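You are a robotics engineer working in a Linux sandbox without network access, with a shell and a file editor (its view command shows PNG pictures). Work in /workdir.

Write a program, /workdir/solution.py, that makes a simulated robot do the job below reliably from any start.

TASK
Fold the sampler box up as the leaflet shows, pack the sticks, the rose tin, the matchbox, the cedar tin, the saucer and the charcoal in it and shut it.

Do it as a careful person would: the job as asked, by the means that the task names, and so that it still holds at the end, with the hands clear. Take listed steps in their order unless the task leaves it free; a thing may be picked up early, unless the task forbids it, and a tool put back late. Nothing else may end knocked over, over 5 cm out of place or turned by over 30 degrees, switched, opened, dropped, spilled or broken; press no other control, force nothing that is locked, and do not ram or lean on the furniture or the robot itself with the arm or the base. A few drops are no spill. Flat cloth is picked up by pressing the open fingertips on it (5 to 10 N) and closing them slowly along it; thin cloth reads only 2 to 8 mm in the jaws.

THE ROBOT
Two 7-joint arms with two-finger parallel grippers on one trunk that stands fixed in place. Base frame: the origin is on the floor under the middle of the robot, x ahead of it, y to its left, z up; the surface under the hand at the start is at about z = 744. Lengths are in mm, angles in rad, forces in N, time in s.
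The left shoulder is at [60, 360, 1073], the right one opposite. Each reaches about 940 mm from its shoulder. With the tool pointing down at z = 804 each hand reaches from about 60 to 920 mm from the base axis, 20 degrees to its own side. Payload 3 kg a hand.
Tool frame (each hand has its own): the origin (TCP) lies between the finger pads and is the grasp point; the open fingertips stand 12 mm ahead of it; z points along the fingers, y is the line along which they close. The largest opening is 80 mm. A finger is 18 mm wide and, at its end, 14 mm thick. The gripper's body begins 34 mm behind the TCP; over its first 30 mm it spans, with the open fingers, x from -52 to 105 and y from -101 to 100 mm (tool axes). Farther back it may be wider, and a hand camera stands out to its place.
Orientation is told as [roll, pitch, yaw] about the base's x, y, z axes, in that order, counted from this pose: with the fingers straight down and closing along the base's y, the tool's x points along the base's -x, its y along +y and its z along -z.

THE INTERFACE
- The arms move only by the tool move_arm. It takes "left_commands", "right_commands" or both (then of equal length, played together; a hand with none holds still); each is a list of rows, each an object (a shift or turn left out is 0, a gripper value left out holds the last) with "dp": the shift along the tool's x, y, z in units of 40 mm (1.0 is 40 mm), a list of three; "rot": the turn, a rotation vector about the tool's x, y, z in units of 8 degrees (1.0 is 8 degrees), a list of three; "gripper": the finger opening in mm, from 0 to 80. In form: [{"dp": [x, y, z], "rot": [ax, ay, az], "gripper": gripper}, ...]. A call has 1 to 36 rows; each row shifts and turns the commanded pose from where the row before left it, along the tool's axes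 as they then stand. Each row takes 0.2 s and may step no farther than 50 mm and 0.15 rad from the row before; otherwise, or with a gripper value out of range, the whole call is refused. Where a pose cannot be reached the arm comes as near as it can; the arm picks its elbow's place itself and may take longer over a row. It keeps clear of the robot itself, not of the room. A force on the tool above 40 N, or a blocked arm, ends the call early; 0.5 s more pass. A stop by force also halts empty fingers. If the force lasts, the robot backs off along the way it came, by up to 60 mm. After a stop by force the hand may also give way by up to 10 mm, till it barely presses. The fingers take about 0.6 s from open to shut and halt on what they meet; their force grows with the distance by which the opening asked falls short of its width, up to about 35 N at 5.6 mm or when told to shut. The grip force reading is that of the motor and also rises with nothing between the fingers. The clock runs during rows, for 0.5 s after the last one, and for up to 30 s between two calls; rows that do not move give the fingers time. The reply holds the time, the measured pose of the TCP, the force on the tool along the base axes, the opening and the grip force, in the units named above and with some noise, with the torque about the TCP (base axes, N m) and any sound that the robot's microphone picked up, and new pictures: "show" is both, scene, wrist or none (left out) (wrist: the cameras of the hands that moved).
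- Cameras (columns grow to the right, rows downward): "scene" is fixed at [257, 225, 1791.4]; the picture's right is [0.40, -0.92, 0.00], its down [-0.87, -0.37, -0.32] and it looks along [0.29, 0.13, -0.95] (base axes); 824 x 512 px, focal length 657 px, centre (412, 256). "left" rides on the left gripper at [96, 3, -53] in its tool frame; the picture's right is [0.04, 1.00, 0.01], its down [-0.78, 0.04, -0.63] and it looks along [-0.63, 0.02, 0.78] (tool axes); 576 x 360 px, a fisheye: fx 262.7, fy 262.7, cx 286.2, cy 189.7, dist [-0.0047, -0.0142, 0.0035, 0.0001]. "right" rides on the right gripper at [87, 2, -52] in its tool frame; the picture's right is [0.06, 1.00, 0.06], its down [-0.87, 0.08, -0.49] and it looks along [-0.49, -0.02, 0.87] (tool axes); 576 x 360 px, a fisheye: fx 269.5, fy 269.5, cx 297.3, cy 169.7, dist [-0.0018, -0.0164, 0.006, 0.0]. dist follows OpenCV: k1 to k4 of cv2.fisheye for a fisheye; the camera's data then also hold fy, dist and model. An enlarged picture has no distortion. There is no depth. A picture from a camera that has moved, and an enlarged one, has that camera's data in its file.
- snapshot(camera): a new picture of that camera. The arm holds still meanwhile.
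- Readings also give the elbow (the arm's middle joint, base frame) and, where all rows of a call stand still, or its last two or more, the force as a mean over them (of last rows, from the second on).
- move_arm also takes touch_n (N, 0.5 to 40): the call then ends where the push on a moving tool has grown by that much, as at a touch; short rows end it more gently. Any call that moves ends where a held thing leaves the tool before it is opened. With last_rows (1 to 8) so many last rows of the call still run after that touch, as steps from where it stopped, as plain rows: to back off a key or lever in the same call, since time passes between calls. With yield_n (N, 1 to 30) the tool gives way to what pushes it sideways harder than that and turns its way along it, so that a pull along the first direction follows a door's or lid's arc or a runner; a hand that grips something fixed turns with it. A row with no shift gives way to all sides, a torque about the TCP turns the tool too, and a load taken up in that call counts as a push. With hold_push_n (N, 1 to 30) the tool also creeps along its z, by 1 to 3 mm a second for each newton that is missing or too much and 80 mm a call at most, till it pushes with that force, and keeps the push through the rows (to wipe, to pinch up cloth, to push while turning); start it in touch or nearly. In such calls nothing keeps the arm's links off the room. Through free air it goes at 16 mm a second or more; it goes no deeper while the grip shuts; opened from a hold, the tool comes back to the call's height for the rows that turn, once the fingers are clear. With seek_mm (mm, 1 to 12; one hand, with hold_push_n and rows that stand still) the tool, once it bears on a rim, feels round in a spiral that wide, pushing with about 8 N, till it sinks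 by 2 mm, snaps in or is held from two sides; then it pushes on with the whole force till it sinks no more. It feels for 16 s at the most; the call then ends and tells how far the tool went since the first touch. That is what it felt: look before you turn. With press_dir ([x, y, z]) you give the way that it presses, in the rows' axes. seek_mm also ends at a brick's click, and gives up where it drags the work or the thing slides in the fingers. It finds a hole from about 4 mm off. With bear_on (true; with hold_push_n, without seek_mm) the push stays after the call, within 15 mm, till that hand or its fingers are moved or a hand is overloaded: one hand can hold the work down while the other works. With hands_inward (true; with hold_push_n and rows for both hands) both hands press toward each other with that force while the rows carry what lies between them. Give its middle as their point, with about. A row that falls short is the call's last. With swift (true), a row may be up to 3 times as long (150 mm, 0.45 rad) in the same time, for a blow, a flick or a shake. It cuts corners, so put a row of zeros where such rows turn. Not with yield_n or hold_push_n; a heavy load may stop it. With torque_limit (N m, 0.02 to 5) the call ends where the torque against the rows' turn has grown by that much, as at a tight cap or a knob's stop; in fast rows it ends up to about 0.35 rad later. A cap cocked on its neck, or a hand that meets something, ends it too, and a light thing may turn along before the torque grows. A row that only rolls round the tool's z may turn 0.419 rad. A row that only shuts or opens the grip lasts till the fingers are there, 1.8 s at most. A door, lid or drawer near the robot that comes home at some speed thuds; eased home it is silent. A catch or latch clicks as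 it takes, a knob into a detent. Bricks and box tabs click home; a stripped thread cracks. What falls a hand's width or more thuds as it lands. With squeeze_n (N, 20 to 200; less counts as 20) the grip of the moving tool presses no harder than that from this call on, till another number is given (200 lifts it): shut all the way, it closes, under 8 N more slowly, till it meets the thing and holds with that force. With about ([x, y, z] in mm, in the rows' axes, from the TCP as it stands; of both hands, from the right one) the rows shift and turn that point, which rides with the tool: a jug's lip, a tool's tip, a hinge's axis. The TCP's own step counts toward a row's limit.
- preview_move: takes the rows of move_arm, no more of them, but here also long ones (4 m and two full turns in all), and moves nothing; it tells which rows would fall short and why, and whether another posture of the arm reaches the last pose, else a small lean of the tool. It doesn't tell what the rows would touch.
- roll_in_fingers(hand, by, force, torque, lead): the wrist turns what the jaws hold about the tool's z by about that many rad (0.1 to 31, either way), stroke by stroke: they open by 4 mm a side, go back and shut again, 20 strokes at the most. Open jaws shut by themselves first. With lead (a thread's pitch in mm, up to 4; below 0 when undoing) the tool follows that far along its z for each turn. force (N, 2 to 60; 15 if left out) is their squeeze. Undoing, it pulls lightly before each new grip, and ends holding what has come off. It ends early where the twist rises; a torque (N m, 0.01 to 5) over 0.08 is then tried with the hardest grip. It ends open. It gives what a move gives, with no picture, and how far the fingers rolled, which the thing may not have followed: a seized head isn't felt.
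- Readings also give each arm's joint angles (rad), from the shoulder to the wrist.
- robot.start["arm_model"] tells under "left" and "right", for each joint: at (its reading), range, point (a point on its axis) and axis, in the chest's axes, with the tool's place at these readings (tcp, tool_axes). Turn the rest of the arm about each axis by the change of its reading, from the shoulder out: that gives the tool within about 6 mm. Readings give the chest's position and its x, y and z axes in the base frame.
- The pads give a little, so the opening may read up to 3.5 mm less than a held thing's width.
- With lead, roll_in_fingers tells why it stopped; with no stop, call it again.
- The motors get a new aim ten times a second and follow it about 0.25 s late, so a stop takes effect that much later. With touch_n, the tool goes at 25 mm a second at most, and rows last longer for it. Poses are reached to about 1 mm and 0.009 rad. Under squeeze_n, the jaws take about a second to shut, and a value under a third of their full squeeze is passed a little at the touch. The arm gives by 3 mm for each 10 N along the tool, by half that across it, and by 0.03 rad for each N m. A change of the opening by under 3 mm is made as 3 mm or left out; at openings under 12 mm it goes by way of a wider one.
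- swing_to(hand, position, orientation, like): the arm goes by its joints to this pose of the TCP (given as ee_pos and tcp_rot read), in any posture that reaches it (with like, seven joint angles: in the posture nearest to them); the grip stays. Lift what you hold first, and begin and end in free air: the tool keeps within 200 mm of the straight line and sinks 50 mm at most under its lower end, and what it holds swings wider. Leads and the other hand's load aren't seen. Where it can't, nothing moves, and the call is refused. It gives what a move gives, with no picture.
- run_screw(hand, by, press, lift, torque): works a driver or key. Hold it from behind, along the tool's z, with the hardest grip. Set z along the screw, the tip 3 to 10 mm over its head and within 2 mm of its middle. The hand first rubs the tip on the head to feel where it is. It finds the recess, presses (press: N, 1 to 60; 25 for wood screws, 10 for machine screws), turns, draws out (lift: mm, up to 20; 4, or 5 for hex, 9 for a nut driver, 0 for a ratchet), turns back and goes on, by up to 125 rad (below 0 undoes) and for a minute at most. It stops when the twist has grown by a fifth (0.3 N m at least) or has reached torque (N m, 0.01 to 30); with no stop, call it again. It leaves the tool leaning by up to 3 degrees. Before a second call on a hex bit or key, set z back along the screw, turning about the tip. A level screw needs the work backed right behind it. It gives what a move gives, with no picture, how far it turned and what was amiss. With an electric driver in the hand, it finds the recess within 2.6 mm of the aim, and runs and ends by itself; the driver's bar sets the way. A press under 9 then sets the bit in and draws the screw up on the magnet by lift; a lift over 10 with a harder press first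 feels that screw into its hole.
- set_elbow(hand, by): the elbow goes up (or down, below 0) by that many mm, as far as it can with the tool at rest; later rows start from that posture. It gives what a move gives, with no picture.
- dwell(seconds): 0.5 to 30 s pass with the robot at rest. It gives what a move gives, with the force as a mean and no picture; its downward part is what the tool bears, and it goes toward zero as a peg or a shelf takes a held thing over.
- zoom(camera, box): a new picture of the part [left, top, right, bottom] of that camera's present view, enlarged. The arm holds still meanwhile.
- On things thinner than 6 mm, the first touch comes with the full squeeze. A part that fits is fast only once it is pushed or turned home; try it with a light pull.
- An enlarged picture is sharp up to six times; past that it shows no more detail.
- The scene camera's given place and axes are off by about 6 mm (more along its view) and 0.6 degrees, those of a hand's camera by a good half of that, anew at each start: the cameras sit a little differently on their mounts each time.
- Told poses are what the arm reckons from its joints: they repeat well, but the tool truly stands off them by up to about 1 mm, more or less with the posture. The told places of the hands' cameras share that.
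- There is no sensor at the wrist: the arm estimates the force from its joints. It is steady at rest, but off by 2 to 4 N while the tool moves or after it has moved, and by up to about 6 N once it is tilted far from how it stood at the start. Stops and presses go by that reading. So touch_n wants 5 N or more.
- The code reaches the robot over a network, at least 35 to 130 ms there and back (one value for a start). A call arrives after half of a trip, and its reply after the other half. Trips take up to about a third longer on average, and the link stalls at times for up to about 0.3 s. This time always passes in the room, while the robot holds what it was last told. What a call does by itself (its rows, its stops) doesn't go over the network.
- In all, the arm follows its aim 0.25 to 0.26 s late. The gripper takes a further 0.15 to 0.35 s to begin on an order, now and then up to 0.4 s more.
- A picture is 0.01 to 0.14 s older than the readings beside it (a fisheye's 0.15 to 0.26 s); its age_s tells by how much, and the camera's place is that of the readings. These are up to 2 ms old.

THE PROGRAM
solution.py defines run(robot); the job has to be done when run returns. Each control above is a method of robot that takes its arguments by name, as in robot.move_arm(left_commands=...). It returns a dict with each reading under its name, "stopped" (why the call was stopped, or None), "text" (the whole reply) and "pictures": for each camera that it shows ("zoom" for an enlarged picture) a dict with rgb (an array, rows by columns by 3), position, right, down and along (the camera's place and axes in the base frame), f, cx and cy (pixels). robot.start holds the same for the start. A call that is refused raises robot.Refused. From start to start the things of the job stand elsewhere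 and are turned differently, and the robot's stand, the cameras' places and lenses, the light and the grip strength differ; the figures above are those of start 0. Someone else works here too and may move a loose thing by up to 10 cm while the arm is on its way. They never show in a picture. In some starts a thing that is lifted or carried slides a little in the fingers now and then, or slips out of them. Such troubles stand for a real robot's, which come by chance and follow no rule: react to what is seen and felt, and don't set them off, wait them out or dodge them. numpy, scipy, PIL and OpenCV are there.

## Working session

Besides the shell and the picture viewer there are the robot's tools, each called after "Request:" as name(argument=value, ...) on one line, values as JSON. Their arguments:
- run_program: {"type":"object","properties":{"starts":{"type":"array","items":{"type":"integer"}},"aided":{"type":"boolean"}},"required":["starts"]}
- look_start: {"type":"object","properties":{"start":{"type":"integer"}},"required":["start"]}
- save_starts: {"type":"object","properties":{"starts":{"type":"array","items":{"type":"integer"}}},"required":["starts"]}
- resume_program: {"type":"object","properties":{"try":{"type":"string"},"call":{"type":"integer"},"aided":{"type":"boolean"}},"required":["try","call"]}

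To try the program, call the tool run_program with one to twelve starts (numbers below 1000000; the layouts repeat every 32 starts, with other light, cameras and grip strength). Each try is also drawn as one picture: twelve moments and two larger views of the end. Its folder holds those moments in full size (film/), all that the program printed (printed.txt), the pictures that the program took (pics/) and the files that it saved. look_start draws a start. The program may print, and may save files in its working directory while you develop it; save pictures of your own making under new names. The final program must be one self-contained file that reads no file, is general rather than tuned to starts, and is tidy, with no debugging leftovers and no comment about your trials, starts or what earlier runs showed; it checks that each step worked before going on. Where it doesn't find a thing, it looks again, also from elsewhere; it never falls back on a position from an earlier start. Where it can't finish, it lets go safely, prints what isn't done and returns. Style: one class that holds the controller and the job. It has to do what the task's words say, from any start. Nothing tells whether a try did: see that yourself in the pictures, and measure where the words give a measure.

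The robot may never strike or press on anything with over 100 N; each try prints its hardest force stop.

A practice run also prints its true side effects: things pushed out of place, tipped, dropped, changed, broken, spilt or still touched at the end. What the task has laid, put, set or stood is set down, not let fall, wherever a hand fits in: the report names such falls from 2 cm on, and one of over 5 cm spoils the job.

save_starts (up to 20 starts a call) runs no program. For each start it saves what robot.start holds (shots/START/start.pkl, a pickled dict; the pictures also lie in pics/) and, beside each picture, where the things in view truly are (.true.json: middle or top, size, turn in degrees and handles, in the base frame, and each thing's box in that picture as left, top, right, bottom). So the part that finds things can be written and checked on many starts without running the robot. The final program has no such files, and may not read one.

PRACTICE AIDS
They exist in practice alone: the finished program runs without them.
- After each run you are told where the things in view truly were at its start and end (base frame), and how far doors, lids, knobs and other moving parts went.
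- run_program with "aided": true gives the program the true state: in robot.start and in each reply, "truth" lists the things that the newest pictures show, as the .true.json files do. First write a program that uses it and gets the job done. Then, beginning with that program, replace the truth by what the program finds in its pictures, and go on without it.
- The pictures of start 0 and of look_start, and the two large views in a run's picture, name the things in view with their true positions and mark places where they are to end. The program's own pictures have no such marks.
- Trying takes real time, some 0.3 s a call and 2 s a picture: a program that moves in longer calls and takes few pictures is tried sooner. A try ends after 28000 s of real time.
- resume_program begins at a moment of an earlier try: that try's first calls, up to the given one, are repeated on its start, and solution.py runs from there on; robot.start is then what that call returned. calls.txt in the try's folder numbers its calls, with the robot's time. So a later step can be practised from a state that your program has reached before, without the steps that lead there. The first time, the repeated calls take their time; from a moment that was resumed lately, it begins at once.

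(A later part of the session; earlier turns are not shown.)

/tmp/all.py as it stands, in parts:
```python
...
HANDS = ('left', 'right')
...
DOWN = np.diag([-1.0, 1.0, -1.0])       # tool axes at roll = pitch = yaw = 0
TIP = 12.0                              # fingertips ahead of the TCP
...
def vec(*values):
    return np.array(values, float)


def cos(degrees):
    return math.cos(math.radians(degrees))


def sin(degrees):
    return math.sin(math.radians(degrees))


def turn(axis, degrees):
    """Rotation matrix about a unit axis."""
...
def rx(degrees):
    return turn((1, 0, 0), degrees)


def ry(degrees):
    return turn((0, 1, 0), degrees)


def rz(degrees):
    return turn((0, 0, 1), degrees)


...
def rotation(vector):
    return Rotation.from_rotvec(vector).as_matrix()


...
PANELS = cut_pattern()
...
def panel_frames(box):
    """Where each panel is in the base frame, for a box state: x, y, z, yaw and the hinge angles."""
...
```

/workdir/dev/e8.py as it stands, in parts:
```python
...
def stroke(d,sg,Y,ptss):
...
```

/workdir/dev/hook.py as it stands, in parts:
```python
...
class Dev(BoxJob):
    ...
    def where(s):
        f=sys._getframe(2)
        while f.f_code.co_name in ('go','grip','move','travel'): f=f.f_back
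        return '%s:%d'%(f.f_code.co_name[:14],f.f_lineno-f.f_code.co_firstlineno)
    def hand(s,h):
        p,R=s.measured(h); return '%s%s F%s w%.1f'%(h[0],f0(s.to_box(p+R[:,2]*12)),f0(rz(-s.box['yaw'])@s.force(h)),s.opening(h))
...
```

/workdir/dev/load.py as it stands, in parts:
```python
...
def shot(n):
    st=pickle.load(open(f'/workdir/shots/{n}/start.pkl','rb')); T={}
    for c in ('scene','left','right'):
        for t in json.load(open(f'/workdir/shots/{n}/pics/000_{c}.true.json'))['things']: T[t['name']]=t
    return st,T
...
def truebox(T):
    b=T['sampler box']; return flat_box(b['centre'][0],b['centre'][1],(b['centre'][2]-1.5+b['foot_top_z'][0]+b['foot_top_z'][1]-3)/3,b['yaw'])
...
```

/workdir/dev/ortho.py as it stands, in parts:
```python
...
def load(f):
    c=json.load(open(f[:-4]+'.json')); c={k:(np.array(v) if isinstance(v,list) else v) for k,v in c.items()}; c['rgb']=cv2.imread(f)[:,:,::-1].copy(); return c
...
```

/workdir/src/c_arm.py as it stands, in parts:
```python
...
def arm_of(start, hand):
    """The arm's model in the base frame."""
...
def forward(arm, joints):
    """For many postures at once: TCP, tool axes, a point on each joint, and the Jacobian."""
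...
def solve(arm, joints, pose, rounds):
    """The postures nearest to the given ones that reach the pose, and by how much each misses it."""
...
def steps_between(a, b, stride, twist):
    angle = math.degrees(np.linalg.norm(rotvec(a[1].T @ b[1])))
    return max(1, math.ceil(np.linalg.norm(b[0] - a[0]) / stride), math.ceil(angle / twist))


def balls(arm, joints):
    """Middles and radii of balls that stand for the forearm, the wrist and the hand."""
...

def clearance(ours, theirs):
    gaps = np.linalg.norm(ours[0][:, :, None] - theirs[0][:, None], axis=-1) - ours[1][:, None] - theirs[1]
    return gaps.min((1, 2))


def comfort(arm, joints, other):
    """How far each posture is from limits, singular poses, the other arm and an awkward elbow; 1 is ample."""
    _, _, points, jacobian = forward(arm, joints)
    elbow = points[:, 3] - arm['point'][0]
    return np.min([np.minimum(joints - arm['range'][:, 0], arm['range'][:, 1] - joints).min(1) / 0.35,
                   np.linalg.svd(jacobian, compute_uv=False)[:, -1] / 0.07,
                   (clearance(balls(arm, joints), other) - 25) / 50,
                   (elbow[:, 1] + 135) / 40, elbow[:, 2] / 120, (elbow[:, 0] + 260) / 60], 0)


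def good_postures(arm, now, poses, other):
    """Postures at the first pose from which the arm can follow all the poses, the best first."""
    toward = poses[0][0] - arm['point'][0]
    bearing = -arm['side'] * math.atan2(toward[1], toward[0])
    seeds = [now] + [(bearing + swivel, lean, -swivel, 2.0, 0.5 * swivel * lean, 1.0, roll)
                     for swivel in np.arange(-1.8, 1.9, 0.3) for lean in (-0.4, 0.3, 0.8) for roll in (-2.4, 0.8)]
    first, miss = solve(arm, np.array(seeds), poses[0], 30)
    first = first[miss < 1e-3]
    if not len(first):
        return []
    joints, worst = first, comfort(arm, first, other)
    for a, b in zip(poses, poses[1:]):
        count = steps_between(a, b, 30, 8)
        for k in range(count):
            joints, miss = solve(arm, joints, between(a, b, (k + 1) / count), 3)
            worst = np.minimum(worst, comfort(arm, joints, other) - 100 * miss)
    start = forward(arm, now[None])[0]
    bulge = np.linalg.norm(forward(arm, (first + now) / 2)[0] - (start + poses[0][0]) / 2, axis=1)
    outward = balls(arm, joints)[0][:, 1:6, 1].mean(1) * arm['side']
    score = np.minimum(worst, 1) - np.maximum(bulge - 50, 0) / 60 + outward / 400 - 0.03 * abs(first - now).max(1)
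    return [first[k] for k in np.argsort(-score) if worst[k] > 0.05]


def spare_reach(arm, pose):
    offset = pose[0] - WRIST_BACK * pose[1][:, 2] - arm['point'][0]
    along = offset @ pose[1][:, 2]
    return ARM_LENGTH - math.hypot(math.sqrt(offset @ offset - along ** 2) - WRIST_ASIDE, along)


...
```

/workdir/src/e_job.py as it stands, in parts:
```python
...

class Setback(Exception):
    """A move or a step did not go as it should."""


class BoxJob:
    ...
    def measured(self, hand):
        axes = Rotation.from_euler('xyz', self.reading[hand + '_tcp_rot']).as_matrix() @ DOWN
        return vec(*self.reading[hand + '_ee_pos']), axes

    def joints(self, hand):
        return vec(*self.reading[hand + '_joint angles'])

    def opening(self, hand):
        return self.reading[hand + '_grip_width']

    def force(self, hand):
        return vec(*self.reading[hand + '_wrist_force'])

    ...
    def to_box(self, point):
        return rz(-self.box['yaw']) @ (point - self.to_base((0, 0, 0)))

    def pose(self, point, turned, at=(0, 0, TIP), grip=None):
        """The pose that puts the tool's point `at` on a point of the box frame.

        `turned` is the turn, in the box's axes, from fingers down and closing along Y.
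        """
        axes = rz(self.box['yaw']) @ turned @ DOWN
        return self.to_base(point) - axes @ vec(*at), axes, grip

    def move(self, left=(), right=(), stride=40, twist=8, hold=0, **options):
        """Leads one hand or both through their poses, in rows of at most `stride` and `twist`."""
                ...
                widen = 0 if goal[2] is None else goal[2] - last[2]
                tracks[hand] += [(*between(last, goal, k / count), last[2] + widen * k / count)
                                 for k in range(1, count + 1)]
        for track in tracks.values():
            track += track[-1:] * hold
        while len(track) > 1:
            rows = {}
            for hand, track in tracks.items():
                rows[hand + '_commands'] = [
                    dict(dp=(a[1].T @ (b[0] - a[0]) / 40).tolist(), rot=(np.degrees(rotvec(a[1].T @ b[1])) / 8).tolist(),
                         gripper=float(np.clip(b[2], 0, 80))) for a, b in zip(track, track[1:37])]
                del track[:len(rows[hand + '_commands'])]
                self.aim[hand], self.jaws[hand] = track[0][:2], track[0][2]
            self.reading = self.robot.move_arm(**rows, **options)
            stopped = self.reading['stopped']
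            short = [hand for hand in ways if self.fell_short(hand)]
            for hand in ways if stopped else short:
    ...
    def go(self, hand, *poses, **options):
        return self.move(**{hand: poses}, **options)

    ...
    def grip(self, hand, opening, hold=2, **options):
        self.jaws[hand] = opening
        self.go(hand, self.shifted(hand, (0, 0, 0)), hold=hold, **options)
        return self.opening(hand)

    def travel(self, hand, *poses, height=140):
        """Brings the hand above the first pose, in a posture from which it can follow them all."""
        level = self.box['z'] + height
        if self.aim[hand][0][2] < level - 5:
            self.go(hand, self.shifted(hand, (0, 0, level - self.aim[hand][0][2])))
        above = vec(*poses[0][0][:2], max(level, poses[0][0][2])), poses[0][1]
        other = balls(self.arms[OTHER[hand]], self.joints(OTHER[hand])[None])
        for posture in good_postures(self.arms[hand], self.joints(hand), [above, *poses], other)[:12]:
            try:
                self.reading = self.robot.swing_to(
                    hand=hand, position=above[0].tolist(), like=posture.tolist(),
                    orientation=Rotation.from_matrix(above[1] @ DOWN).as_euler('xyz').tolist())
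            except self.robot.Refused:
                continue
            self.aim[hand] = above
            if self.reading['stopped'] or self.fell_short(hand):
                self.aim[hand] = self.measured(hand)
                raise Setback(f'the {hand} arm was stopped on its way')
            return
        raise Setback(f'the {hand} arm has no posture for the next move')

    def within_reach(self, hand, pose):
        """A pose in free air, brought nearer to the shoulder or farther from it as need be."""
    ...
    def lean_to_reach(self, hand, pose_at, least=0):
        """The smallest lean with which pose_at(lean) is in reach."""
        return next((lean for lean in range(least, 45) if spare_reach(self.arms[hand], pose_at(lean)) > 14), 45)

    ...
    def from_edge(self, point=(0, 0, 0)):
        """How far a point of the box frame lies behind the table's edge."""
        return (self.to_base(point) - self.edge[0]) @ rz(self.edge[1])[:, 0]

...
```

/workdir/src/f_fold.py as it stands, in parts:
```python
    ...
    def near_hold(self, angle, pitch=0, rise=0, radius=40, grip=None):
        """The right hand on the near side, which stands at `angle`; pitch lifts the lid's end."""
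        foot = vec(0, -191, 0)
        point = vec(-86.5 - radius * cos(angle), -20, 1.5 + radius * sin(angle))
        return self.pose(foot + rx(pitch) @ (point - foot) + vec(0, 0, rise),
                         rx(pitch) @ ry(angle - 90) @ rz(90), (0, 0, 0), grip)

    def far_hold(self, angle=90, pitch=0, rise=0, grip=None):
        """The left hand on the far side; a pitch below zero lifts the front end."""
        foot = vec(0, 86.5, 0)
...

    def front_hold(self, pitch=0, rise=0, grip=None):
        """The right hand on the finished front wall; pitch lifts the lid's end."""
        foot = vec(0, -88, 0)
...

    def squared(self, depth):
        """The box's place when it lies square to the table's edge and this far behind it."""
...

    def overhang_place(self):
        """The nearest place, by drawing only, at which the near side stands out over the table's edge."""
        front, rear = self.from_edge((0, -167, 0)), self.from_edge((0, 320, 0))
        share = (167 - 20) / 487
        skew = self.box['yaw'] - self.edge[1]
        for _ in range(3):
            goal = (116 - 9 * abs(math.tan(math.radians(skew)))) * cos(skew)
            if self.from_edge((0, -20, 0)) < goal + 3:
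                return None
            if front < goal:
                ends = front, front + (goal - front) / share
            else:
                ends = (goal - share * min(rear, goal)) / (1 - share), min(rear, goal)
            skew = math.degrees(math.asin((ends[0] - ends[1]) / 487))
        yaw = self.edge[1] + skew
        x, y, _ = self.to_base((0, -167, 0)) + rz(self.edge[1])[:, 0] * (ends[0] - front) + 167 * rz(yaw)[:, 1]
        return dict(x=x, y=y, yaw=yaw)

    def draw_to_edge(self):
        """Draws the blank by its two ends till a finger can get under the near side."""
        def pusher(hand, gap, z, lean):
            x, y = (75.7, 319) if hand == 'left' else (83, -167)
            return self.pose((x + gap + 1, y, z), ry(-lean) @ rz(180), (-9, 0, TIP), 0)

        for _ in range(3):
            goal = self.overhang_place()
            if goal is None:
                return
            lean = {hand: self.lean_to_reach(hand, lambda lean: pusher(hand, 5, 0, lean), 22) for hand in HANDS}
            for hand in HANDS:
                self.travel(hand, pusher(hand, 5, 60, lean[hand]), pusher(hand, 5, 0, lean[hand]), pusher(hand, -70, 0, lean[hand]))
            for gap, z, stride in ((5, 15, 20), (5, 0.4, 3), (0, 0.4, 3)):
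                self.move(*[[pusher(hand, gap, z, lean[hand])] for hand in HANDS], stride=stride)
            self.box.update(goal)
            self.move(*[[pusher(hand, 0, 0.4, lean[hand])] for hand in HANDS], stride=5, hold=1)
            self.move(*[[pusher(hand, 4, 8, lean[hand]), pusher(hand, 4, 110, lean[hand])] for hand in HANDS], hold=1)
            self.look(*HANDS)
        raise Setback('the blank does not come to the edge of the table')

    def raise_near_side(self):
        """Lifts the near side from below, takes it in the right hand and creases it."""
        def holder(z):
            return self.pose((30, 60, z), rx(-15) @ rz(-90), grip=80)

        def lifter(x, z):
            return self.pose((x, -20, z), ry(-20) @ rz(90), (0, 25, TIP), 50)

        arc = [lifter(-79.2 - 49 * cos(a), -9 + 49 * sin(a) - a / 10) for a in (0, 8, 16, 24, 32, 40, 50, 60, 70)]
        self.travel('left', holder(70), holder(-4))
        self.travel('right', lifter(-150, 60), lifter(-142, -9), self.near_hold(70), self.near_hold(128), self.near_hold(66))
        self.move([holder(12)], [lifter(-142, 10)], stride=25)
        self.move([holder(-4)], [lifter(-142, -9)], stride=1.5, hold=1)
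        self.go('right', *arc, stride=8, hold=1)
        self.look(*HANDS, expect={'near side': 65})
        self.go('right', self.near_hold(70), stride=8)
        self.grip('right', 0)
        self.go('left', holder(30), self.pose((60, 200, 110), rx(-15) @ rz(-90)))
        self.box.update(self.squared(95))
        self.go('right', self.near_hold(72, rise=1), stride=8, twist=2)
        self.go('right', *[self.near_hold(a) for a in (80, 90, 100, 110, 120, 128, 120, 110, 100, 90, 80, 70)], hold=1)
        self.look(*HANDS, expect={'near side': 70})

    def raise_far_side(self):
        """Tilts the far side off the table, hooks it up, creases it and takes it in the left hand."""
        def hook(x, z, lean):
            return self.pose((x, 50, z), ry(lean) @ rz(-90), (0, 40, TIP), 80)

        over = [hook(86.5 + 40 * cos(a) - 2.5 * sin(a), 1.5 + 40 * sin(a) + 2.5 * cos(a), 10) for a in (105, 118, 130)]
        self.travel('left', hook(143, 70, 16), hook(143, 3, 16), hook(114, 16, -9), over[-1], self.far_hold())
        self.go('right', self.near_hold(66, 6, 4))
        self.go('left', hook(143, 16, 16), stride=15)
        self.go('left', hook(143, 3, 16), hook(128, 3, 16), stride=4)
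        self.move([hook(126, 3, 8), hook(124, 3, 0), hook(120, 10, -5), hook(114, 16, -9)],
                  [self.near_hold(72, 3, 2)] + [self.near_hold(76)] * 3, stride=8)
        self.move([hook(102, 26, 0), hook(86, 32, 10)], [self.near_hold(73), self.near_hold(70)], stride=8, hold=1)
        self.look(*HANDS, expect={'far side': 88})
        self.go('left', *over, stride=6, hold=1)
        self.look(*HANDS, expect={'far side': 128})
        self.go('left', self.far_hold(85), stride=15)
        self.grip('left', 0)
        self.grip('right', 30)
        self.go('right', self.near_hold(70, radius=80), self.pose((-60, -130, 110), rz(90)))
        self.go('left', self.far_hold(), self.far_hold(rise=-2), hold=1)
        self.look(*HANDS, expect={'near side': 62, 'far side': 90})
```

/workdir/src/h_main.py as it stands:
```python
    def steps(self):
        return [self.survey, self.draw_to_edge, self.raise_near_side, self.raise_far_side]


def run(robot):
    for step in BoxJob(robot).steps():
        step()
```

```bash
cd /workdir; python3 - <<'E'
s=open('src/f_fold.py').read()
s=s.replace("""        self.travel('left', holder(70), holder(-4))
""","""        self.travel('left', holder(70), holder(-4))
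        self.go('left', holder(12), stride=25)
""").replace("""        self.move([holder(12)], [lifter(-142, 10)], stride=25)
""","""        self.go('right', lifter(-142, 10), stride=25)
""").replace("return self.pose((30, 60, z), rx(-15)","return self.pose((30, 68, z), rx(-15)")
s+='''    def sweep_ear(self, hand, sign, stroke, height=20):
        """Pushes an ear round with the shut fingers; the stroke is given for the far back ear."""
        end = 1 if hand == 'left' else -1

        def pusher(x, y, z):
            def leaning(lean):
                return self.pose((sign * x, end * y, z), ry(-lean) @ rx(-15 * end) @ rz(-90 * end), grip=0)
            return leaning(self.lean_to_reach(hand, leaning))

        sweep = [pusher(x, y, height) for x, y in stroke]
        self.travel(hand, pusher(*stroke[0], 80), *sweep, height=90)
        self.go(hand, pusher(*stroke[0], 65), hold=2)
        self.go(hand, sweep[0], stride=20)
        self.go(hand, *sweep[1:], pusher(*stroke[-1], 80), stride=12, hold=1)

    def fold_front_ears(self):
        """Turns both front ears in; the near one less, as its side still leans out."""
        self.sweep_ear('right', -1, [(136, 122), (86, 118), (61, 100), (59, 78), (61, 100), (76, 135)], 28)
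        self.sweep_ear('right', 1, EAR_STROKE)
        self.look(*HANDS, expect={'near front ear': 62, 'far front ear': 82})

    def roll_front_wall(self):
        """Raises the front wall and rolls the inner wall over both ears, leaving the jaws astride it."""
        def lifter(y, z):
            return self.pose((20, y, z), rx(15) @ rz(90), (-9, 0, TIP), 10)

        def roller(x, y, z, lean):
            return self.pose((x, y, z), ry(-lean) @ rz(90), (-9, -40, TIP), 80)

        def turner(yaw, lean):
            return self.pose((0, -62, 35), rz(yaw - 90) @ ry(lean) @ rz(90), (0, -47, TIP))

        def fork(z, opening):
            return self.pose((0, -66, z), rz(180), (0, -opening / 2, TIP), opening)

        turning = [turner(yaw, 15) for yaw in range(90, 166, 15)] + [turner(180, 0)]
        self.travel('right', lifter(-200, 70), lifter(-200, 6), lifter(-60, 72), roller(-46, -58, 65, 24),
                    roller(-7, -54, 35, 0), *turning, fork(7, 24), height=90)
        self.move([self.far_hold(83, pitch=-4.5)], [lifter(-200, 70)])
        self.go('right', lifter(-200, 15), stride=15)
        self.go('right', lifter(-200, 6), lifter(-185, 6), stride=4)
        self.move([self.far_hold(83, rise=-2)], [lifter(-180, 12)], stride=4)
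        self.go('right', *[lifter(*point) for point in ((-176, 25), (-168, 40), (-157, 50), (-135, 64), (-110, 76), (-90, 84))],
                stride=10)
        self.go('left', self.far_hold(rise=-2), hold=1)
        self.look(*HANDS, expect={'front wall': 85, 'wall top': 6, 'inner wall': 5, 'near front ear': 86, 'far front ear': 89})
        self.go('right', lifter(-75, 82), lifter(-60, 72), stride=10)
        self.jaws['right'] = 80
        self.go('right', roller(-46, -58, 70, 0), roller(-46, -58, 68, 12), roller(-46, -58, 65, 24), stride=10)
        self.go('right', roller(-10, -58, 65, 22), stride=8)
        self.go('right', roller(-7, -50, 54, 12), roller(-7, -52, 44, 4), roller(-7, -54, 35, 0), stride=4, hold=1)
        self.go('right', *[turner(yaw, 15) for yaw in range(90, 166, 15)], turner(180, 0), hold=1)
        self.look(*HANDS, expect={'front wall': 90, 'wall top': 97, 'inner wall': 33, 'near side': 90})
        self.grip('left', 30)
        self.go('right', *[fork(35, opening) for opening in range(75, 23, -5)], fork(20, 24), stride=3)
        self.go('left', self.far_hold(rise=60), self.pose((20, 170, 120), rx(-12) @ rz(-90)))

    def lock_front_wall(self):
        """Squeezes the doubled wall together and presses on it, so that its tabs click into their slots."""
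        def astride(z, grip=None):
            return self.pose((0, -83, z), rz(180), grip=grip)

        self.go('right', self.pose((0, -80, 18), rz(180)), stride=3)
        self.grip('right', 0, hold=5)
        self.grip('right', 30)
        self.look(*HANDS, expect={'wall top': 88, 'inner wall': 92})
        self.go('right', astride(7), stride=3)
        self.grip('right', 0, hold=5)
        self.grip('right', 30)
        self.go('right', astride(70), astride(60, 0), hold=2)
        self.go('right', astride(46), stride=2, hold=2)
        self.go('right', astride(100, 30), hold=1)
        self.look(*HANDS, expect={'wall top': 90, 'inner wall': 90})

    def fold_back_ears(self):
        self.travel('right', self.front_hold(rise=70), self.front_hold(), self.front_hold(10), height=100)
        self.go('right', self.front_hold(rise=40, grip=30), self.front_hold(), stride=15)
        self.grip('right', 0)
        self.shift_tray(95)
        for sign in (-1, 1):
            self.sweep_ear('left', sign, EAR_STROKE)
        self.look('left', expect={'near back ear': 85, 'far back ear': 85})

    def shift_tray(self, depth):
        """Slides the tray, which the right hand holds, square to the table's edge and this far behind it."""
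        self.go('right', self.front_hold(), stride=3)
        self.box.update(self.squared(depth))
        self.go('right', self.front_hold(), stride=10, twist=2)
        self.go('right', self.front_hold(rise=-5), stride=3, hold=1)

    def raise_back_wall(self):
        """Stands the back wall and the lid up to crease them, then lays the lid back on the table."""
        def lifter(y, z, lean=35):
            return self.pose((0, y, z), rx(-lean) @ rz(-90), (-9, 0, -6), 0)

        def on_arc(angle):
            return lifter(86.5 + 250 * cos(angle), 1.5 + 250 * sin(angle))

        self.travel('left', lifter(365, 120), lifter(365, 62), on_arc(45), on_arc(92), lifter(98, 70, 42), lifter(330, 120))
        self.go('right', self.front_hold(10))
        self.go('left', lifter(365, 62), lifter(328, 62), stride=10)
        self.move([on_arc(16)], [self.front_hold(rise=-2)], twist=3.5)
        self.go('left', *[on_arc(angle) for angle in (25, 35, 45, 55, 65, 75, 85, 92)], stride=25)
        self.go('left', lifter(92, 160, 42), lifter(99, 65, 42), stride=15, hold=1)
        self.look(*HANDS, expect={'back wall': 88, 'lid': 14})
        self.go('left', lifter(200, 90, 42), lifter(320, 130), self.pose((0, 300, 250), rz(-90)), stride=25, hold=1)
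        self.look(*HANDS, expect={'back wall': 42, 'lid': 12})

    def lay_lid_flat(self):
        def presser(share, along=195):
            wall, lid = share * self.box['back wall'], share * (self.box['back wall'] + self.box['lid'])
            point = (0, 86.5 + 49 * cos(wall) + along * cos(lid), 3 + 49 * sin(wall) + along * sin(lid))
            return self.pose(point, rz(-90), (9, 0, TIP), 60)

        arc = [presser(share) for share in np.linspace(1.15, 0.04, 10)]
        self.travel('left', *arc, presser(0, 10))
        self.go('left', *arc, stride=15)
        self.go('left', presser(0), stride=3, hold=1)
        self.go('left', *arc[:2:-1], hold=1)
        self.look(*HANDS, expect={'back wall': 15, 'lid': -3})
        self.go('left', self.pose((0, 160, 120), rx(-10) @ rz(-90)), self.pose((0, 145, 25), rx(-10) @ rz(-90)), stride=25)
        self.go('left', self.pose((0, 147, 0), rx(-10) @ rz(-90)), stride=3, hold=2)
        self.go('left', self.pose((0, 240, 130), rz(-90)), hold=1)
        self.look('left', expect={'back wall': 4, 'lid': 3})

    def stand_up(self, name, right_over):
        """Hooks a wing or the flap up with one finger while the other holds the lid down.

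        Creased right over, it springs back to upright; else it is left leaning outward.
        """
        _, hinge, outward, _ = PANELS[name]
        hinge, outward = vec(hinge[0], hinge[1] or 228, 0), vec(*outward, 0)
        yaw = 0 if name == 'flap' else -90
        sign = round(outward @ rz(yaw)[:, 1])

        def fork(out, z, lean, opening=80, finger=-1):
            return self.pose(hinge + out * outward + vec(0, 0, z), turn(np.cross((0, 0, 1), outward), lean) @ rz(yaw),
                             (0, finger * sign * opening / 2, TIP), opening)

        self.travel('left', fork(-24, 150, 18), fork(-52, 35, 18), fork(-55, 3, -25, 36), fork(-25, 0, 3, 36, 1))
        position, axes = panel_frames(self.box)['lid']
        height = self.to_box(position + axes @ (hinge + 40 * outward))[2]
        self.move([fork(-24, 120, 18)], [self.front_hold(float(np.clip(8 - height / 6, 0, 8)))], hold=1)
        self.go('left', fork(-24, 35, 18), stride=20)
        self.go('left', fork(-52, 35, 18), stride=6)
        self.go('right', self.front_hold(rise=-8), stride=3)
        self.go('left', fork(-52, 20, 9), fork(-53, 4, 0), fork(-54, -1, -8), stride=4, hold=1)
        self.look('left', expect={name: 50, 'back wall': 0, 'lid': 0})
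        closing = ((68, -15), (57, -22), (46, -25), (36, -25)) if right_over else ((68, -13), (56, -19), (48, -23))
        for opening, lean in closing:
            self.go('left', fork(-55 if right_over else -53, -3 - 14 * sin(lean), lean, opening), stride=2, twist=2)
        if right_over:
            self.go('left', fork(-56, 3, -15, 36), fork(-59, 3, -5, 36), fork(-25, -2, 3, 36, 1), stride=3, twist=4, hold=1)
            self.look('left', expect={name: 170})
            self.go('left', fork(-20, 20, 0, 36, 1), fork(8, 35, 0, 36, 1), fork(8, 120, 0, 36, 1), stride=20, hold=1)
        else:
            self.look('left', expect={name: 109})
            self.go('left', fork(-53, 4, -8), fork(-53, 120, 0), stride=20, hold=1)
        self.look('left', expect={name: 90 if right_over else 56, 'back wall': 2, 'lid': 3})

    def fold_far_wing(self):
        self.stand_up('far wing', True)

    def fold_near_wing(self):
        shoulder = self.to_box(self.arms['left']['point'][0])
        room = math.sqrt(max(390 ** 2 - (shoulder[1] - 228) ** 2, 0)) + shoulder[0] + 68
        self.shift_tray(float(np.clip(self.from_edge() + room, 95, 185)))
        self.look('left')
        self.stand_up('near wing', True)

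    def fold_flap(self):
        self.stand_up('flap', False)

'''
open('src/f_fold.py','w').write(s)
s=open('src/e_job.py').read()
s=s.replace("class Setback","EAR_STROKE = [(116, 123), (70, 119), (52, 105), (45, 82), (52, 68), (60, 59), (45, 82), (45, 120)]\n\n\nclass Setback")
open('src/e_job.py','w').write(s)
s=open('src/h_main.py').read()
s=s.replace("self.raise_far_side]","self.raise_far_side, self.fold_front_ears,\n                self.roll_front_wall, self.lock_front_wall, self.fold_back_ears, self.raise_back_wall,\n                self.lay_lid_flat, self.fold_far_wing, self.fold_near_wing, self.fold_flap]")
open('src/h_main.py','w').write(s)
E
cat > dev/t_dry.py <<'E'
# kinematic dry run of the job on all layouts
from load import *
import traceback
ED=pickle.load(open('/workdir/dev/edges.pkl','rb'))
class Fake:
    class Refused(Exception): pass
    def __init__(s,st):
        s.start=st; s.A={h:arm_of(st,h) for h in HANDS}; s.q={h:s.A[h]['at'][None].copy() for h in HANDS}; s.w={h:80 for h in HANDS}
        s.cmd={h:tuple(x[0] for x in forward(s.A[h],s.q[h])[:2]) for h in HANDS}; s.worst={}; s.tag=''; s.t=0
    def note(s,k,v):
        if v<s.worst.get((s.tag,k),1e9): s.worst[s.tag,k]=v
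    def check(s):
        B={h:balls(s.A[h],s.q[h]) for h in HANDS}; s.note('clear',clearance(B['left'],B['right'])[0]-40)
        for h in HANDS:
            q=s.q[h][0]; s.note('lim'+h[0],(np.minimum(q-s.A[h]['range'][:,0],s.A[h]['range'][:,1]-q).min()-.1)*100)
            p,R=s.cmd[h]; C=np.array([(x,y,z) for x,y,z in ((30,100,-34),(-30,100,-34),(30,-100,-34),(-30,-100,-34),(-52,0,-36),(112,0,-48),(0,100,-100),(0,-100,-100))])@R.T+p
            X=(C-s.e[0])@rz(s.e[1])[:,0]; Y=(C-s.e[0])@rz(s.e[1])[:,1]; Z=C[:,2]-s.e[0][2]
            s.note('leaf'+h[0],np.where((Y>-260)&(Z<270),(316+.65*Z-X)*.84-5,99).min()); s.note('plat'+h[0],np.hypot(np.maximum(C[:,0]-165,0),np.maximum(C[:,2]-740,0)).min()-10)
    def reply(s,stopped=None):
        r=dict(stopped=stopped,text='')
        for h in HANDS:
            p,R=(x[0] for x in forward(s.A[h],s.q[h])[:2])
            r.update({h+'_ee_pos':p,h+'_tcp_rot':Rotation.from_matrix(R@DOWN).as_euler('xyz'),h+'_wrist_force':(0,0,0),h+'_grip_width':s.w[h],h+'_joint angles':s.q[h][0]})
        return r
    def move_arm(s,**k):
        rows={h:k[h+'_commands'] for h in HANDS if h+'_commands' in k}; s.t+=.6
        for rr in zip(*rows.values()):
            s.t+=.2
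            for h,r in zip(rows,rr):
                p,R=s.cmd[h]; s.cmd[h]=(p+R@vec(*r['dp'])*40,R@rotation(np.radians(vec(*r['rot'])*8))); s.w[h]=r['gripper']
                q,m=solve(s.A[h],s.q[h],s.cmd[h],3); s.note('jump'+h[0],(.6-abs(q-s.q[h]).max())*100); s.q[h]=q
            s.check()
        return s.reply()
    def swing_to(s,hand,position,orientation,like):
        s.q[hand]=np.array([like]); s.cmd[hand]=(vec(*position),Rotation.from_euler('xyz',orientation).as_matrix()@DOWN); s.check(); s.t+=2; return s.reply()
    def dwell(s,seconds): return s.reply()
class Dry(BoxJob):
    def look(s,*h,expect=None,**k): s.box.update(expect or {}); return 1
def dry(n):
    st,T=shot(n); f=Fake(st); j=Dry(f); j.box=truebox(T); j.edge=f.e=(ED[n][0]+7*rz(ED[n][1])[:,0],ED[n][1]); o=[]
    for h,y,sg in (('left',200,-1),('right',-130,1)): j.travel(h,j.within_reach(h,j.pose((0,y,100),rz(sg*90))))
    for step in j.steps()[1:]:
        f.tag=step.__name__
        try: step()
        except Setback as e: o.append('FAIL %s %s %s'%(f.tag,e,[x.lineno for x in traceback.extract_tb(e.__traceback__)[1:3]])); break
    return '%d %.0fs '%(n,f.t)+' '.join(o+['%s:%s%.0f'%(a[-9:],b,v) for (a,b),v in f.worst.items() if v<0])
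if __name__=='__main__':
    from multiprocessing import Pool
    for l in Pool(2).imap(dry,[int(a) for a in sys.argv[1:]] or range(32)): print(l,flush=True)
E
cd dev; export OMP_NUM_THREADS=1; time python3 t_dry.py
```

```text
0 6s FAIL draw_to_edge the right arm has no posture for the next move [798, 668]
1 21s FAIL raise_near_side the right arm has no posture for the next move [818, 668]
2 22s FAIL raise_near_side the right arm has no posture for the next move [818, 668]
3 21s FAIL raise_near_side the right arm has no posture for the next move [818, 668]
4 6s FAIL draw_to_edge the right arm has no posture for the next move [798, 668]
5 22s FAIL raise_near_side the right arm has no posture for the next move [818, 668]
6 22s FAIL raise_near_side the right arm has no posture for the next move [818, 668]
7 21s FAIL raise_near_side the right arm has no posture for the next move [818, 668]
8 20s FAIL raise_near_side the right arm has no posture for the next move [818, 668]
9 23s FAIL raise_near_side the right arm has no posture for the next move [818, 668]
10 8s FAIL raise_near_side the right arm has no posture for the next move [818, 668]
11 23s FAIL raise_near_side the right arm has no posture for the next move [818, 668]
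12 22s FAIL raise_near_side the right arm has no posture for the next move [818, 668]
13 22s FAIL raise_near_side the right arm has no posture for the next move [818, 668]
14 23s FAIL raise_near_side the right arm has no posture for the next move [818, 668]
15 21s FAIL raise_near_side the right arm has no posture for the next move [818, 668]
16 22s FAIL raise_near_side the right arm has no posture for the next move [818, 668]
17 22s FAIL raise_near_side the right arm has no posture for the next move [818, 668]
18 17s FAIL raise_near_side the left hand fell short [816, 653]
19 24s FAIL raise_near_side the right arm has no posture for the next move [818, 668]
20 23s FAIL raise_near_side the right arm has no posture for the next move [818, 668]
21 23s FAIL raise_near_side the right arm has no posture for the next move [818, 668]
22 6s FAIL draw_to_edge the right arm has no posture for the next move [798, 668] w_to_edge:liml-1
23 22s FAIL raise_near_side the right arm has no posture for the next move [818, 668]
24 23s FAIL raise_near_side the right arm has no posture for the next move [818, 668] w_to_edge:leafr-8
25 22s FAIL raise_near_side the right arm has no posture for the next move [818, 668]
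26 21s FAIL raise_near_side the right arm has no posture for the next move [818, 668]
27 21s FAIL raise_near_side the right arm has no posture for the next move [818, 668]
28 22s FAIL raise_near_side the right arm has no posture for the next move [818, 668]
29 22s FAIL raise_near_side the right arm has no posture for the next move [818, 668]
30 20s FAIL raise_near_side the right arm has no posture for the next move [818, 668]
31 22s FAIL raise_near_side the right arm has no posture for the next move [818, 668]
real	0m5.671s
user	0m9.939s
sys	0m0.197s
```

```bash
cd /workdir; python3 - <<'E'
s=open('src/c_arm.py').read()
s=s.replace("(elbow[:, 1] + 135) / 40,","(points[:, 3, 1] + 495) / 40,")
s=s.replace("(clearance(balls(arm, joints), other) - 25) / 50,","(clearance(balls(arm, joints), other) - 25) / 50 if other else np.ones(len(joints)),")
s=s.replace('''def good_postures(arm, now, poses, other):
    """Postures at the first pose from which the arm can follow all the poses, the best first."""
''','''def good_postures(arm, now, poses, other, later):
    """Postures at the first pose from which the arm can follow all the poses, the best first.

    The other arm stays where it is meanwhile; for the later poses it is out of the way.
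    """
''').replace("""    for a, b in zip(poses, poses[1:]):
        count = steps_between(a, b, 30, 8)""","""    for index, (a, b) in enumerate(zip([*poses, *later], [*poses[1:], *later]), 1):
        count = steps_between(a, b, 30, 8)""").replace("comfort(arm, joints, other) - 100","comfort(arm, joints, index < len(poses) and other) - 100")
open('src/c_arm.py','w').write(s)
s=open('src/e_job.py').read()
s=s.replace("*poses, height=140)","*poses, later=(), height=140)").replace("[above, *poses], other)","[above, *poses], other, later)")
open('src/e_job.py','w').write(s)
s=open('src/f_fold.py').read()
s=s.replace("lifter(-142, -9), self.near_hold(70), self.near_hold(128), self.near_hold(66))","lifter(-142, -9), arc[-1], self.near_hold(70),\n                    later=[self.near_hold(128), self.near_hold(66)])")
s=s.replace("*turning, fork(7, 24), height=90)","*turning, fork(20, 24), height=90)")
open('src/f_fold.py','w').write(s)
s=open('dev/t_dry.py').read()
s=s.replace("class Dry(","""_gp=good_postures; _cf=comfort; LAST={}
def comfort(arm,joints,other):
    _,_,pt,J=forward(arm,joints); e=pt[:,3]-arm['point'][0]
    LAST['t'].append(np.array([np.minimum(joints-arm['range'][:,0],arm['range'][:,1]-joints).min(1),np.linalg.svd(J,compute_uv=False)[:,-1],clearance(balls(arm,joints),other) if other else 99+0*e[:,0],pt[:,3,1],e[:,2],LAST['m'][:len(e)]*-1 if len(LAST['m'])==len(e) else 0*e[:,0]])); LAST['q']=joints
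    c=_cf(arm,joints,other); LAST['c'].append(c+100*LAST['t'][-1][5]); return c
_so=solve
def solve(*a): r=_so(*a); LAST['m']=r[1]; return r
def good_postures(arm,now,poses,*a):
    LAST.update(t=[],c=[]); r=_gp(arm,now,poses,*a)
    if not r:
        if not LAST['t']: print('   no IK, spare',[round(spare_reach(arm,p)) for p in poses])
        else: c=np.array(LAST['c']); k=c.min(0).argmax(); print('   lim,sv,clear,ey,ez,miss',np.array(LAST['t'])[:,:,k].min(0).round(3).tolist(),'at',c[:,k].argmin(),'of',len(c),LAST['q'][k],[round(spare_reach(arm,p)) for p in poses])
    return r
class Dry(""")
open('dev/t_dry.py','w').write(s)
E
cd dev; export OMP_NUM_THREADS=1; time python3 t_dry.py
```

```text
0 6s FAIL draw_to_edge the right arm has no posture for the next move [801, 671]
1 43s FAIL raise_far_side the left arm has no posture for the next move [841, 671]
2 44s FAIL raise_far_side the left arm has no posture for the next move [841, 671]
3 43s FAIL raise_far_side the left arm has no posture for the next move [841, 671] near_side:platr-10
4 6s FAIL draw_to_edge the right arm has no posture for the next move [801, 671]
5 44s FAIL raise_far_side the left arm has no posture for the next move [841, 671]
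6 43s FAIL raise_far_side the left arm has no posture for the next move [841, 671]
7 21s FAIL raise_near_side the right arm has no posture for the next move [821, 671]
8 43s FAIL raise_far_side the left arm has no posture for the next move [841, 671]
9 45s FAIL raise_far_side the left arm has no posture for the next move [841, 671]
10 29s FAIL raise_far_side the left arm has no posture for the next move [841, 671]
11 45s FAIL raise_far_side the left arm has no posture for the next move [841, 671]
12 22s FAIL raise_near_side the right arm has no posture for the next move [821, 671]
13 44s FAIL raise_far_side the left arm has no posture for the next move [841, 671]
14 45s FAIL raise_far_side the left arm has no posture for the next move [841, 671]
15 43s FAIL raise_far_side the left arm has no posture for the next move [841, 671]
16 43s FAIL raise_far_side the left arm has no posture for the next move [841, 671]
17 44s FAIL raise_far_side the left arm has no posture for the next move [841, 671]
18 17s FAIL raise_near_side the left hand fell short [819, 656]
19 45s FAIL raise_far_side the left arm has no posture for the next move [841, 671]
20 45s FAIL raise_far_side the left arm has no posture for the next move [841, 671]
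21 45s FAIL raise_far_side the left arm has no posture for the next move [841, 671] near_side:clear-2
22 6s FAIL draw_to_edge the right arm has no posture for the next move [801, 671] w_to_edge:liml-1
23 44s FAIL raise_far_side the left arm has no posture for the next move [841, 671]
24 46s FAIL raise_far_side the left arm has no posture for the next move [841, 671] w_to_edge:leafr-8
25 44s FAIL raise_far_side the left arm has no posture for the next move [841, 671]
26 43s FAIL raise_far_side the left arm has no posture for the next move [841, 671]
27 43s FAIL raise_far_side the left arm has no posture for the next move [841, 671]
28 45s FAIL raise_far_side the left arm has no posture for the next move [841, 671]
29 44s FAIL raise_far_side the left arm has no posture for the next move [841, 671] near_side:clear-1
30 42s FAIL raise_far_side the left arm has no posture for the next move [841, 671]
31 43s FAIL raise_far_side the left arm has no posture for the next move [841, 671]
real	0m7.708s
user	0m14.029s
sys	0m0.185s
```

```bash
cd /workdir/dev; export OMP_NUM_THREADS=1; python3 -u t_dry.py 0 4 22 7 12 14 19 18 | grep -v FAIL
```

```text
(no output)
```

```bash
cd /workdir/dev; export OMP_NUM_THREADS=1; sed -i 's/^class Dry(/import load; load.comfort=comfort; load.solve=solve; load.good_postures=good_postures\nclass Dry(/' t_dry.py; python3 -u t_dry.py 0 4 22 7 12 14 19 18
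```

```text
   lim,sv,clear,ey,ez,miss [0.396, 0.059, 263.711, -232.711, -3.992, -0.0] at 5 of 9 [ 0.4  1.   0.   1.5  0.   0.2 -3.3] [33, 26, 15, 87]
   lim,sv,clear,ey,ez,miss [0.382, 0.059, 274.081, -114.401, -9.439, -0.0] at 5 of 9 [ 1.1  1.1 -0.2  1.4 -0.4  0.2 -2.2] [36, 28, 15, 81]
0 6s FAIL draw_to_edge the right arm has no posture for the next move [801, 671]
4 6s FAIL draw_to_edge the right arm has no posture for the next move [801, 671]
   lim,sv,clear,ey,ez,miss [0.177, 0.024, 274.899, -126.941, -76.085, -0.001] at 5 of 9 [ 0.9  1.2 -0.1  1.4 -0.1 -0.2 -2.9] [32, 19, 2, 73]
22 6s FAIL draw_to_edge the right arm has no posture for the next move [801, 671] w_to_edge:liml-1
   lim,sv,clear,ey,ez,miss [0.0, 0.028, 41.879, -174.902, -130.918, -1.044] at 26 of 27 [ 0.9  1.7 -0.   0.1 -0.1  2.5 -0.9] [225, 220, 199, 175, 190]
7 21s FAIL raise_near_side the right arm has no posture for the next move [821, 671]
   lim,sv,clear,ey,ez,miss [0.701, 0.162, 13.157, -125.688, 128.461, -0.0] at 0 of 27 [ 1.9  1.  -0.9  2.2  1.1  0.4 -1.1] [308, 302, 283, 273, 281]
12 22s FAIL raise_near_side the right arm has no posture for the next move [821, 671]
   lim,sv,clear,ey,ez,miss [0.327, 0.121, 3.972, 378.692, 18.399, -0.0] at 12 of 16 [-0.6  1.3  1.1  1.7 -1.2  0.9 -0.5] [72, 72, 66, 172, 166, 161]
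14 45s FAIL raise_far_side the left arm has no posture for the next move [841, 671]
   lim,sv,clear,ey,ez,miss [0.362, 0.141, 3.972, 345.609, 29.785, -0.0] at 12 of 16 [-0.4  1.3  1.1  1.9 -1.3  0.9 -0.4] [98, 98, 92, 193, 188, 188]
19 45s FAIL raise_far_side the left arm has no posture for the next move [841, 671]
18 17s FAIL raise_near_side the left hand fell short [819, 656]
```

```bash
cd /workdir; python3 - <<'E'
s=open('src/c_arm.py').read()
s=s.replace("elbow[:, 2] / 120,","(elbow[:, 2] + 130) / 120,")
s=s.replace("""def clearance(ours, theirs):
""","""def clearance(ours, theirs):
    \"\"\"The least gap between either forearm and the other arm with its hand.\"\"\"
""").replace("    return gaps.min((1, 2))","    return np.minimum(gaps[:, :6].min((1, 2)), gaps[:, :, :6].min((1, 2)))")
open('src/c_arm.py','w').write(s)
s=open('src/f_fold.py').read()
s=s.replace("""            x, y = (75.7, 319) if hand == 'left' else (83, -167)
            return self.pose((x + gap + 1, y, z), ry(-lean) @ rz(180), (-9, 0, TIP), 0)
""","""            if hand == 'left':
                return self.pose((76.5 + gap, 319, z), ry(-lean), (9, 0, TIP), 0)
            return self.pose((84 + gap, -167, z), ry(-lean) @ rz(180), (-9, 0, TIP), 0)
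""").replace("pusher(hand, 5, 0, lean), 22) for hand in HANDS}","pusher(hand, 5, 0, lean), least)\n                    for hand, least in zip(HANDS, (3, 26))}")
s=s.replace("self.travel('right', lifter(-150, 60), lifter(-142, -9), arc[-1], self.near_hold(70),","self.travel('right', lifter(-142, 60, -90), lifter(-142, 10), lifter(-142, -9), arc[-1], self.near_hold(70),").replace("""        def lifter(x, z):
            return self.pose((x, -20, z)""","""        def lifter(x, z, y=-20):
            return self.pose((x, y, z)""")
open('src/f_fold.py','w').write(s)
E
cd dev; export OMP_NUM_THREADS=1; time python3 -u t_dry.py | cut -c1-200
```

```text
   lim,sv,clear,ey,ez,miss [0.108, 0.008, 81.163, -97.332, -66.595, -0.171] at 19 of 28 [ 1.8  1.1 -0.7  1.6  0.8  0.4 -1.4] [175, 169, 125, 120, 91, 108]
0 23s FAIL raise_near_side the right arm has no posture for the next move [824, 672]
1 256s 
2 258s back_ears:liml-3
   lim,sv,clear,ey,ez,miss [0.398, 0.024, 99.0, -232.757, -4.674, -0.011] at 19 of 28 [ 1.   0.7 -0.3  2.1  0.1 -0.  -1.2] [272, 265, 234, 229, 197, 216]
3 257s near_side:platr-10 back_ears:liml-1
4 22s FAIL raise_near_side the right arm has no posture for the next move [824, 672]
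5 257s 
   lim,sv,clear,ey,ez,miss [0.0, 0.028, 85.537, -206.054, -130.911, -1.036] at 27 of 28 [ 0.9  1.7 -0.   0.1 -0.1  2.5 -0.9] [265, 259, 204, 199, 175, 190]
6 256s 
7 21s FAIL raise_near_side the right arm has no posture for the next move [824, 672]
8 256s 
9 258s 
10 242s ront_ears:limr-3
11 257s 
12 256s _far_side:clear-17
13 257s 
14 257s 
15 256s 
16 256s 
   lim,sv,clear,ey,ez,miss [0.067, 0.01, 22.697, 140.031, 241.324, -0.053] at 2 of 13 [-1.2 -0.6  2.   2.8  1.8  0.7 -2.3] [572, 572, 543, 512, 492, 474, 471, 471, 474, 495]
17 257s 
18 135s FAIL fold_back_ears the left arm has no posture for the next move [941, 871]
19 258s 
20 257s 
   lim,sv,clear,ey,ez,miss [0.136, 0.013, 77.677, -103.748, -61.433, -0.123] at 19 of 28 [ 1.7  1.  -0.7  1.7  1.   0.3 -1.8] [205, 199, 165, 160, 128, 147]
21 257s _far_side:clear-10
22 21s FAIL raise_near_side the right arm has no posture for the next move [824, 672]
23 257s back_ears:liml-1
   no IK, spare [567, 567, 539, 504, 484, 468, 467, 468, 468, 484]
24 259s w_to_edge:leafr-5
25 136s FAIL fold_back_ears the left arm has no posture for the next move [941, 871]
26 257s back_ears:liml-7 near_wing:liml-5
27 255s 
28 259s w_to_edge:jumpl-4
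29 257s _far_side:clear-11
30 256s 
31 256s 
real	0m33.963s
user	1m6.151s
sys	0m0.211s
```

```bash
cd /workdir; python3 - <<'E'
s=open('src/f_fold.py').read()
a=s.index('    def raise_near_side'); b=s.index('    def raise_far_side')
s=s[:a]+'''    def raise_near_side(self):
        """Lifts the near side from below, creases it and takes it in the right hand."""
        def holder(z):
            return self.pose((45, 68, z), rx(-15) @ rz(-90), grip=70)

        def lifter(x, z, lean=20, y=-20):
            return self.pose((x, y, z), ry(-lean) @ rz(90), (0, 30, TIP), 60)

        arc = [lifter(-79.2 - 49 * cos(a), -9 + 49 * sin(a) - a / 10) for a in (0, 8, 16, 24, 32, 40, 50, 60, 70)]
        over = [lifter(-86.5 - 40 * cos(a) + 2.5 * sin(a), 1.5 + 38 * sin(a) + 2.5 * cos(a)) for a in (88, 105, 118, 130)]
        self.travel('left', holder(70), holder(-4))
        self.go('left', holder(12), stride=25)
        self.travel('right', lifter(-142, 60, y=-90), lifter(-142, 10), lifter(-142, -9), arc[-1], over[-1], self.near_hold(66))
        self.go('right', lifter(-142, 10), stride=25)
        self.move([holder(-5)], [lifter(-142, -9)], stride=1.5, hold=1)
        self.go('right', *arc, stride=8, hold=1)
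        self.look(*HANDS, expect={'near side': 65})
        self.go('right', *over, stride=6, hold=1)
        self.look(*HANDS, expect={'near side': 128})
        self.go('right', self.near_hold(68), stride=10)
        self.grip('right', 0)
        self.go('left', holder(30), self.pose((60, 200, 110), rx(-15) @ rz(-90)))
        self.box.update(self.squared(95))
        self.go('right', self.near_hold(70, rise=1), self.near_hold(70), stride=8, twist=2, hold=1)
        self.look(*HANDS, expect={'near side': 70})

'''+s[b:]
s=s.replace("return self.pose((x, 50, z), ry(lean) @ rz(-90)","return self.pose((x, 50, z), ry(lean) @ rx(-8) @ rz(-90)")
s=s.replace('''    def overhang_place''','''    def roomy_depth(self, hand, point, deepest):
        """How far behind the table's edge the box has to lie for this point to be well clear of the shoulder."""
        shoulder = self.to_box(self.arms[hand]['point'][0])[:2] - point
        return float(np.clip(self.from_edge() + shoulder[0] + math.sqrt(max(385 ** 2 - shoulder[1] ** 2, 0)), 95, deepest))

    def overhang_place''')
s=s.replace("""        self.go('left', self.far_hold(), self.far_hold(rise=-2), hold=1)
""","""        self.box.update(self.squared(self.roomy_depth('right', (-100, -122), 120)))
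        self.go('left', self.far_hold(), self.far_hold(rise=-2), stride=8, twist=3, hold=1)
""")
s=s.replace("""        self.shift_tray(95)
        for sign in (-1, 1):
            self.sweep_ear('left', sign, EAR_STROKE)
""","""        self.shift_tray(self.roomy_depth('left', (-116, 123), 175))
        self.sweep_ear('left', -1, EAR_STROKE)
        self.shift_tray(95)
        self.sweep_ear('left', 1, EAR_STROKE)
""")
s=s.replace("""        shoulder = self.to_box(self.arms['left']['point'][0])
        room = math.sqrt(max(390 ** 2 - (shoulder[1] - 228) ** 2, 0)) + shoulder[0] + 68
        self.shift_tray(float(np.clip(self.from_edge() + room, 95, 185)))
""","""        self.shift_tray(self.roomy_depth('left', (-75, 228), 185))
""")
open('src/f_fold.py','w').write(s)
E
cd dev; export OMP_NUM_THREADS=1; python3 -u t_dry.py | cut -c1-200 | grep -v 's $'
```

```text
   lim,sv,clear,ey,ez,miss [0.239, 0.001, 78.842, -146.211, -43.84, -0.004] at 24 of 36 [ 1.   1.2  0.1  0.9 -0.1  1.1 -2.7] [51, 50, 42, 15, 151, 51, -2, -3, -3, -2, 0, 2, 26, 13]
0 82s FAIL roll_front_wall the right arm has no posture for the next move [904, 672]
3 261s near_side:platr-6
12 258s near_side:clear-5
   no IK, spare [568, 568, 505, 351, 442]
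18 224s FAIL fold_near_wing the left arm has no posture for the next move [1035, 1008] back_wall:liml-4 _lid_flat:liml-2
22 134s FAIL fold_back_ears the right hand fell short [946, 956] back_ears:limr-4
24 262s w_to_edge:leafr-5
25 262s near_wing:liml-8
26 261s near_wing:liml-5
28 263s w_to_edge:jumpl-4
```

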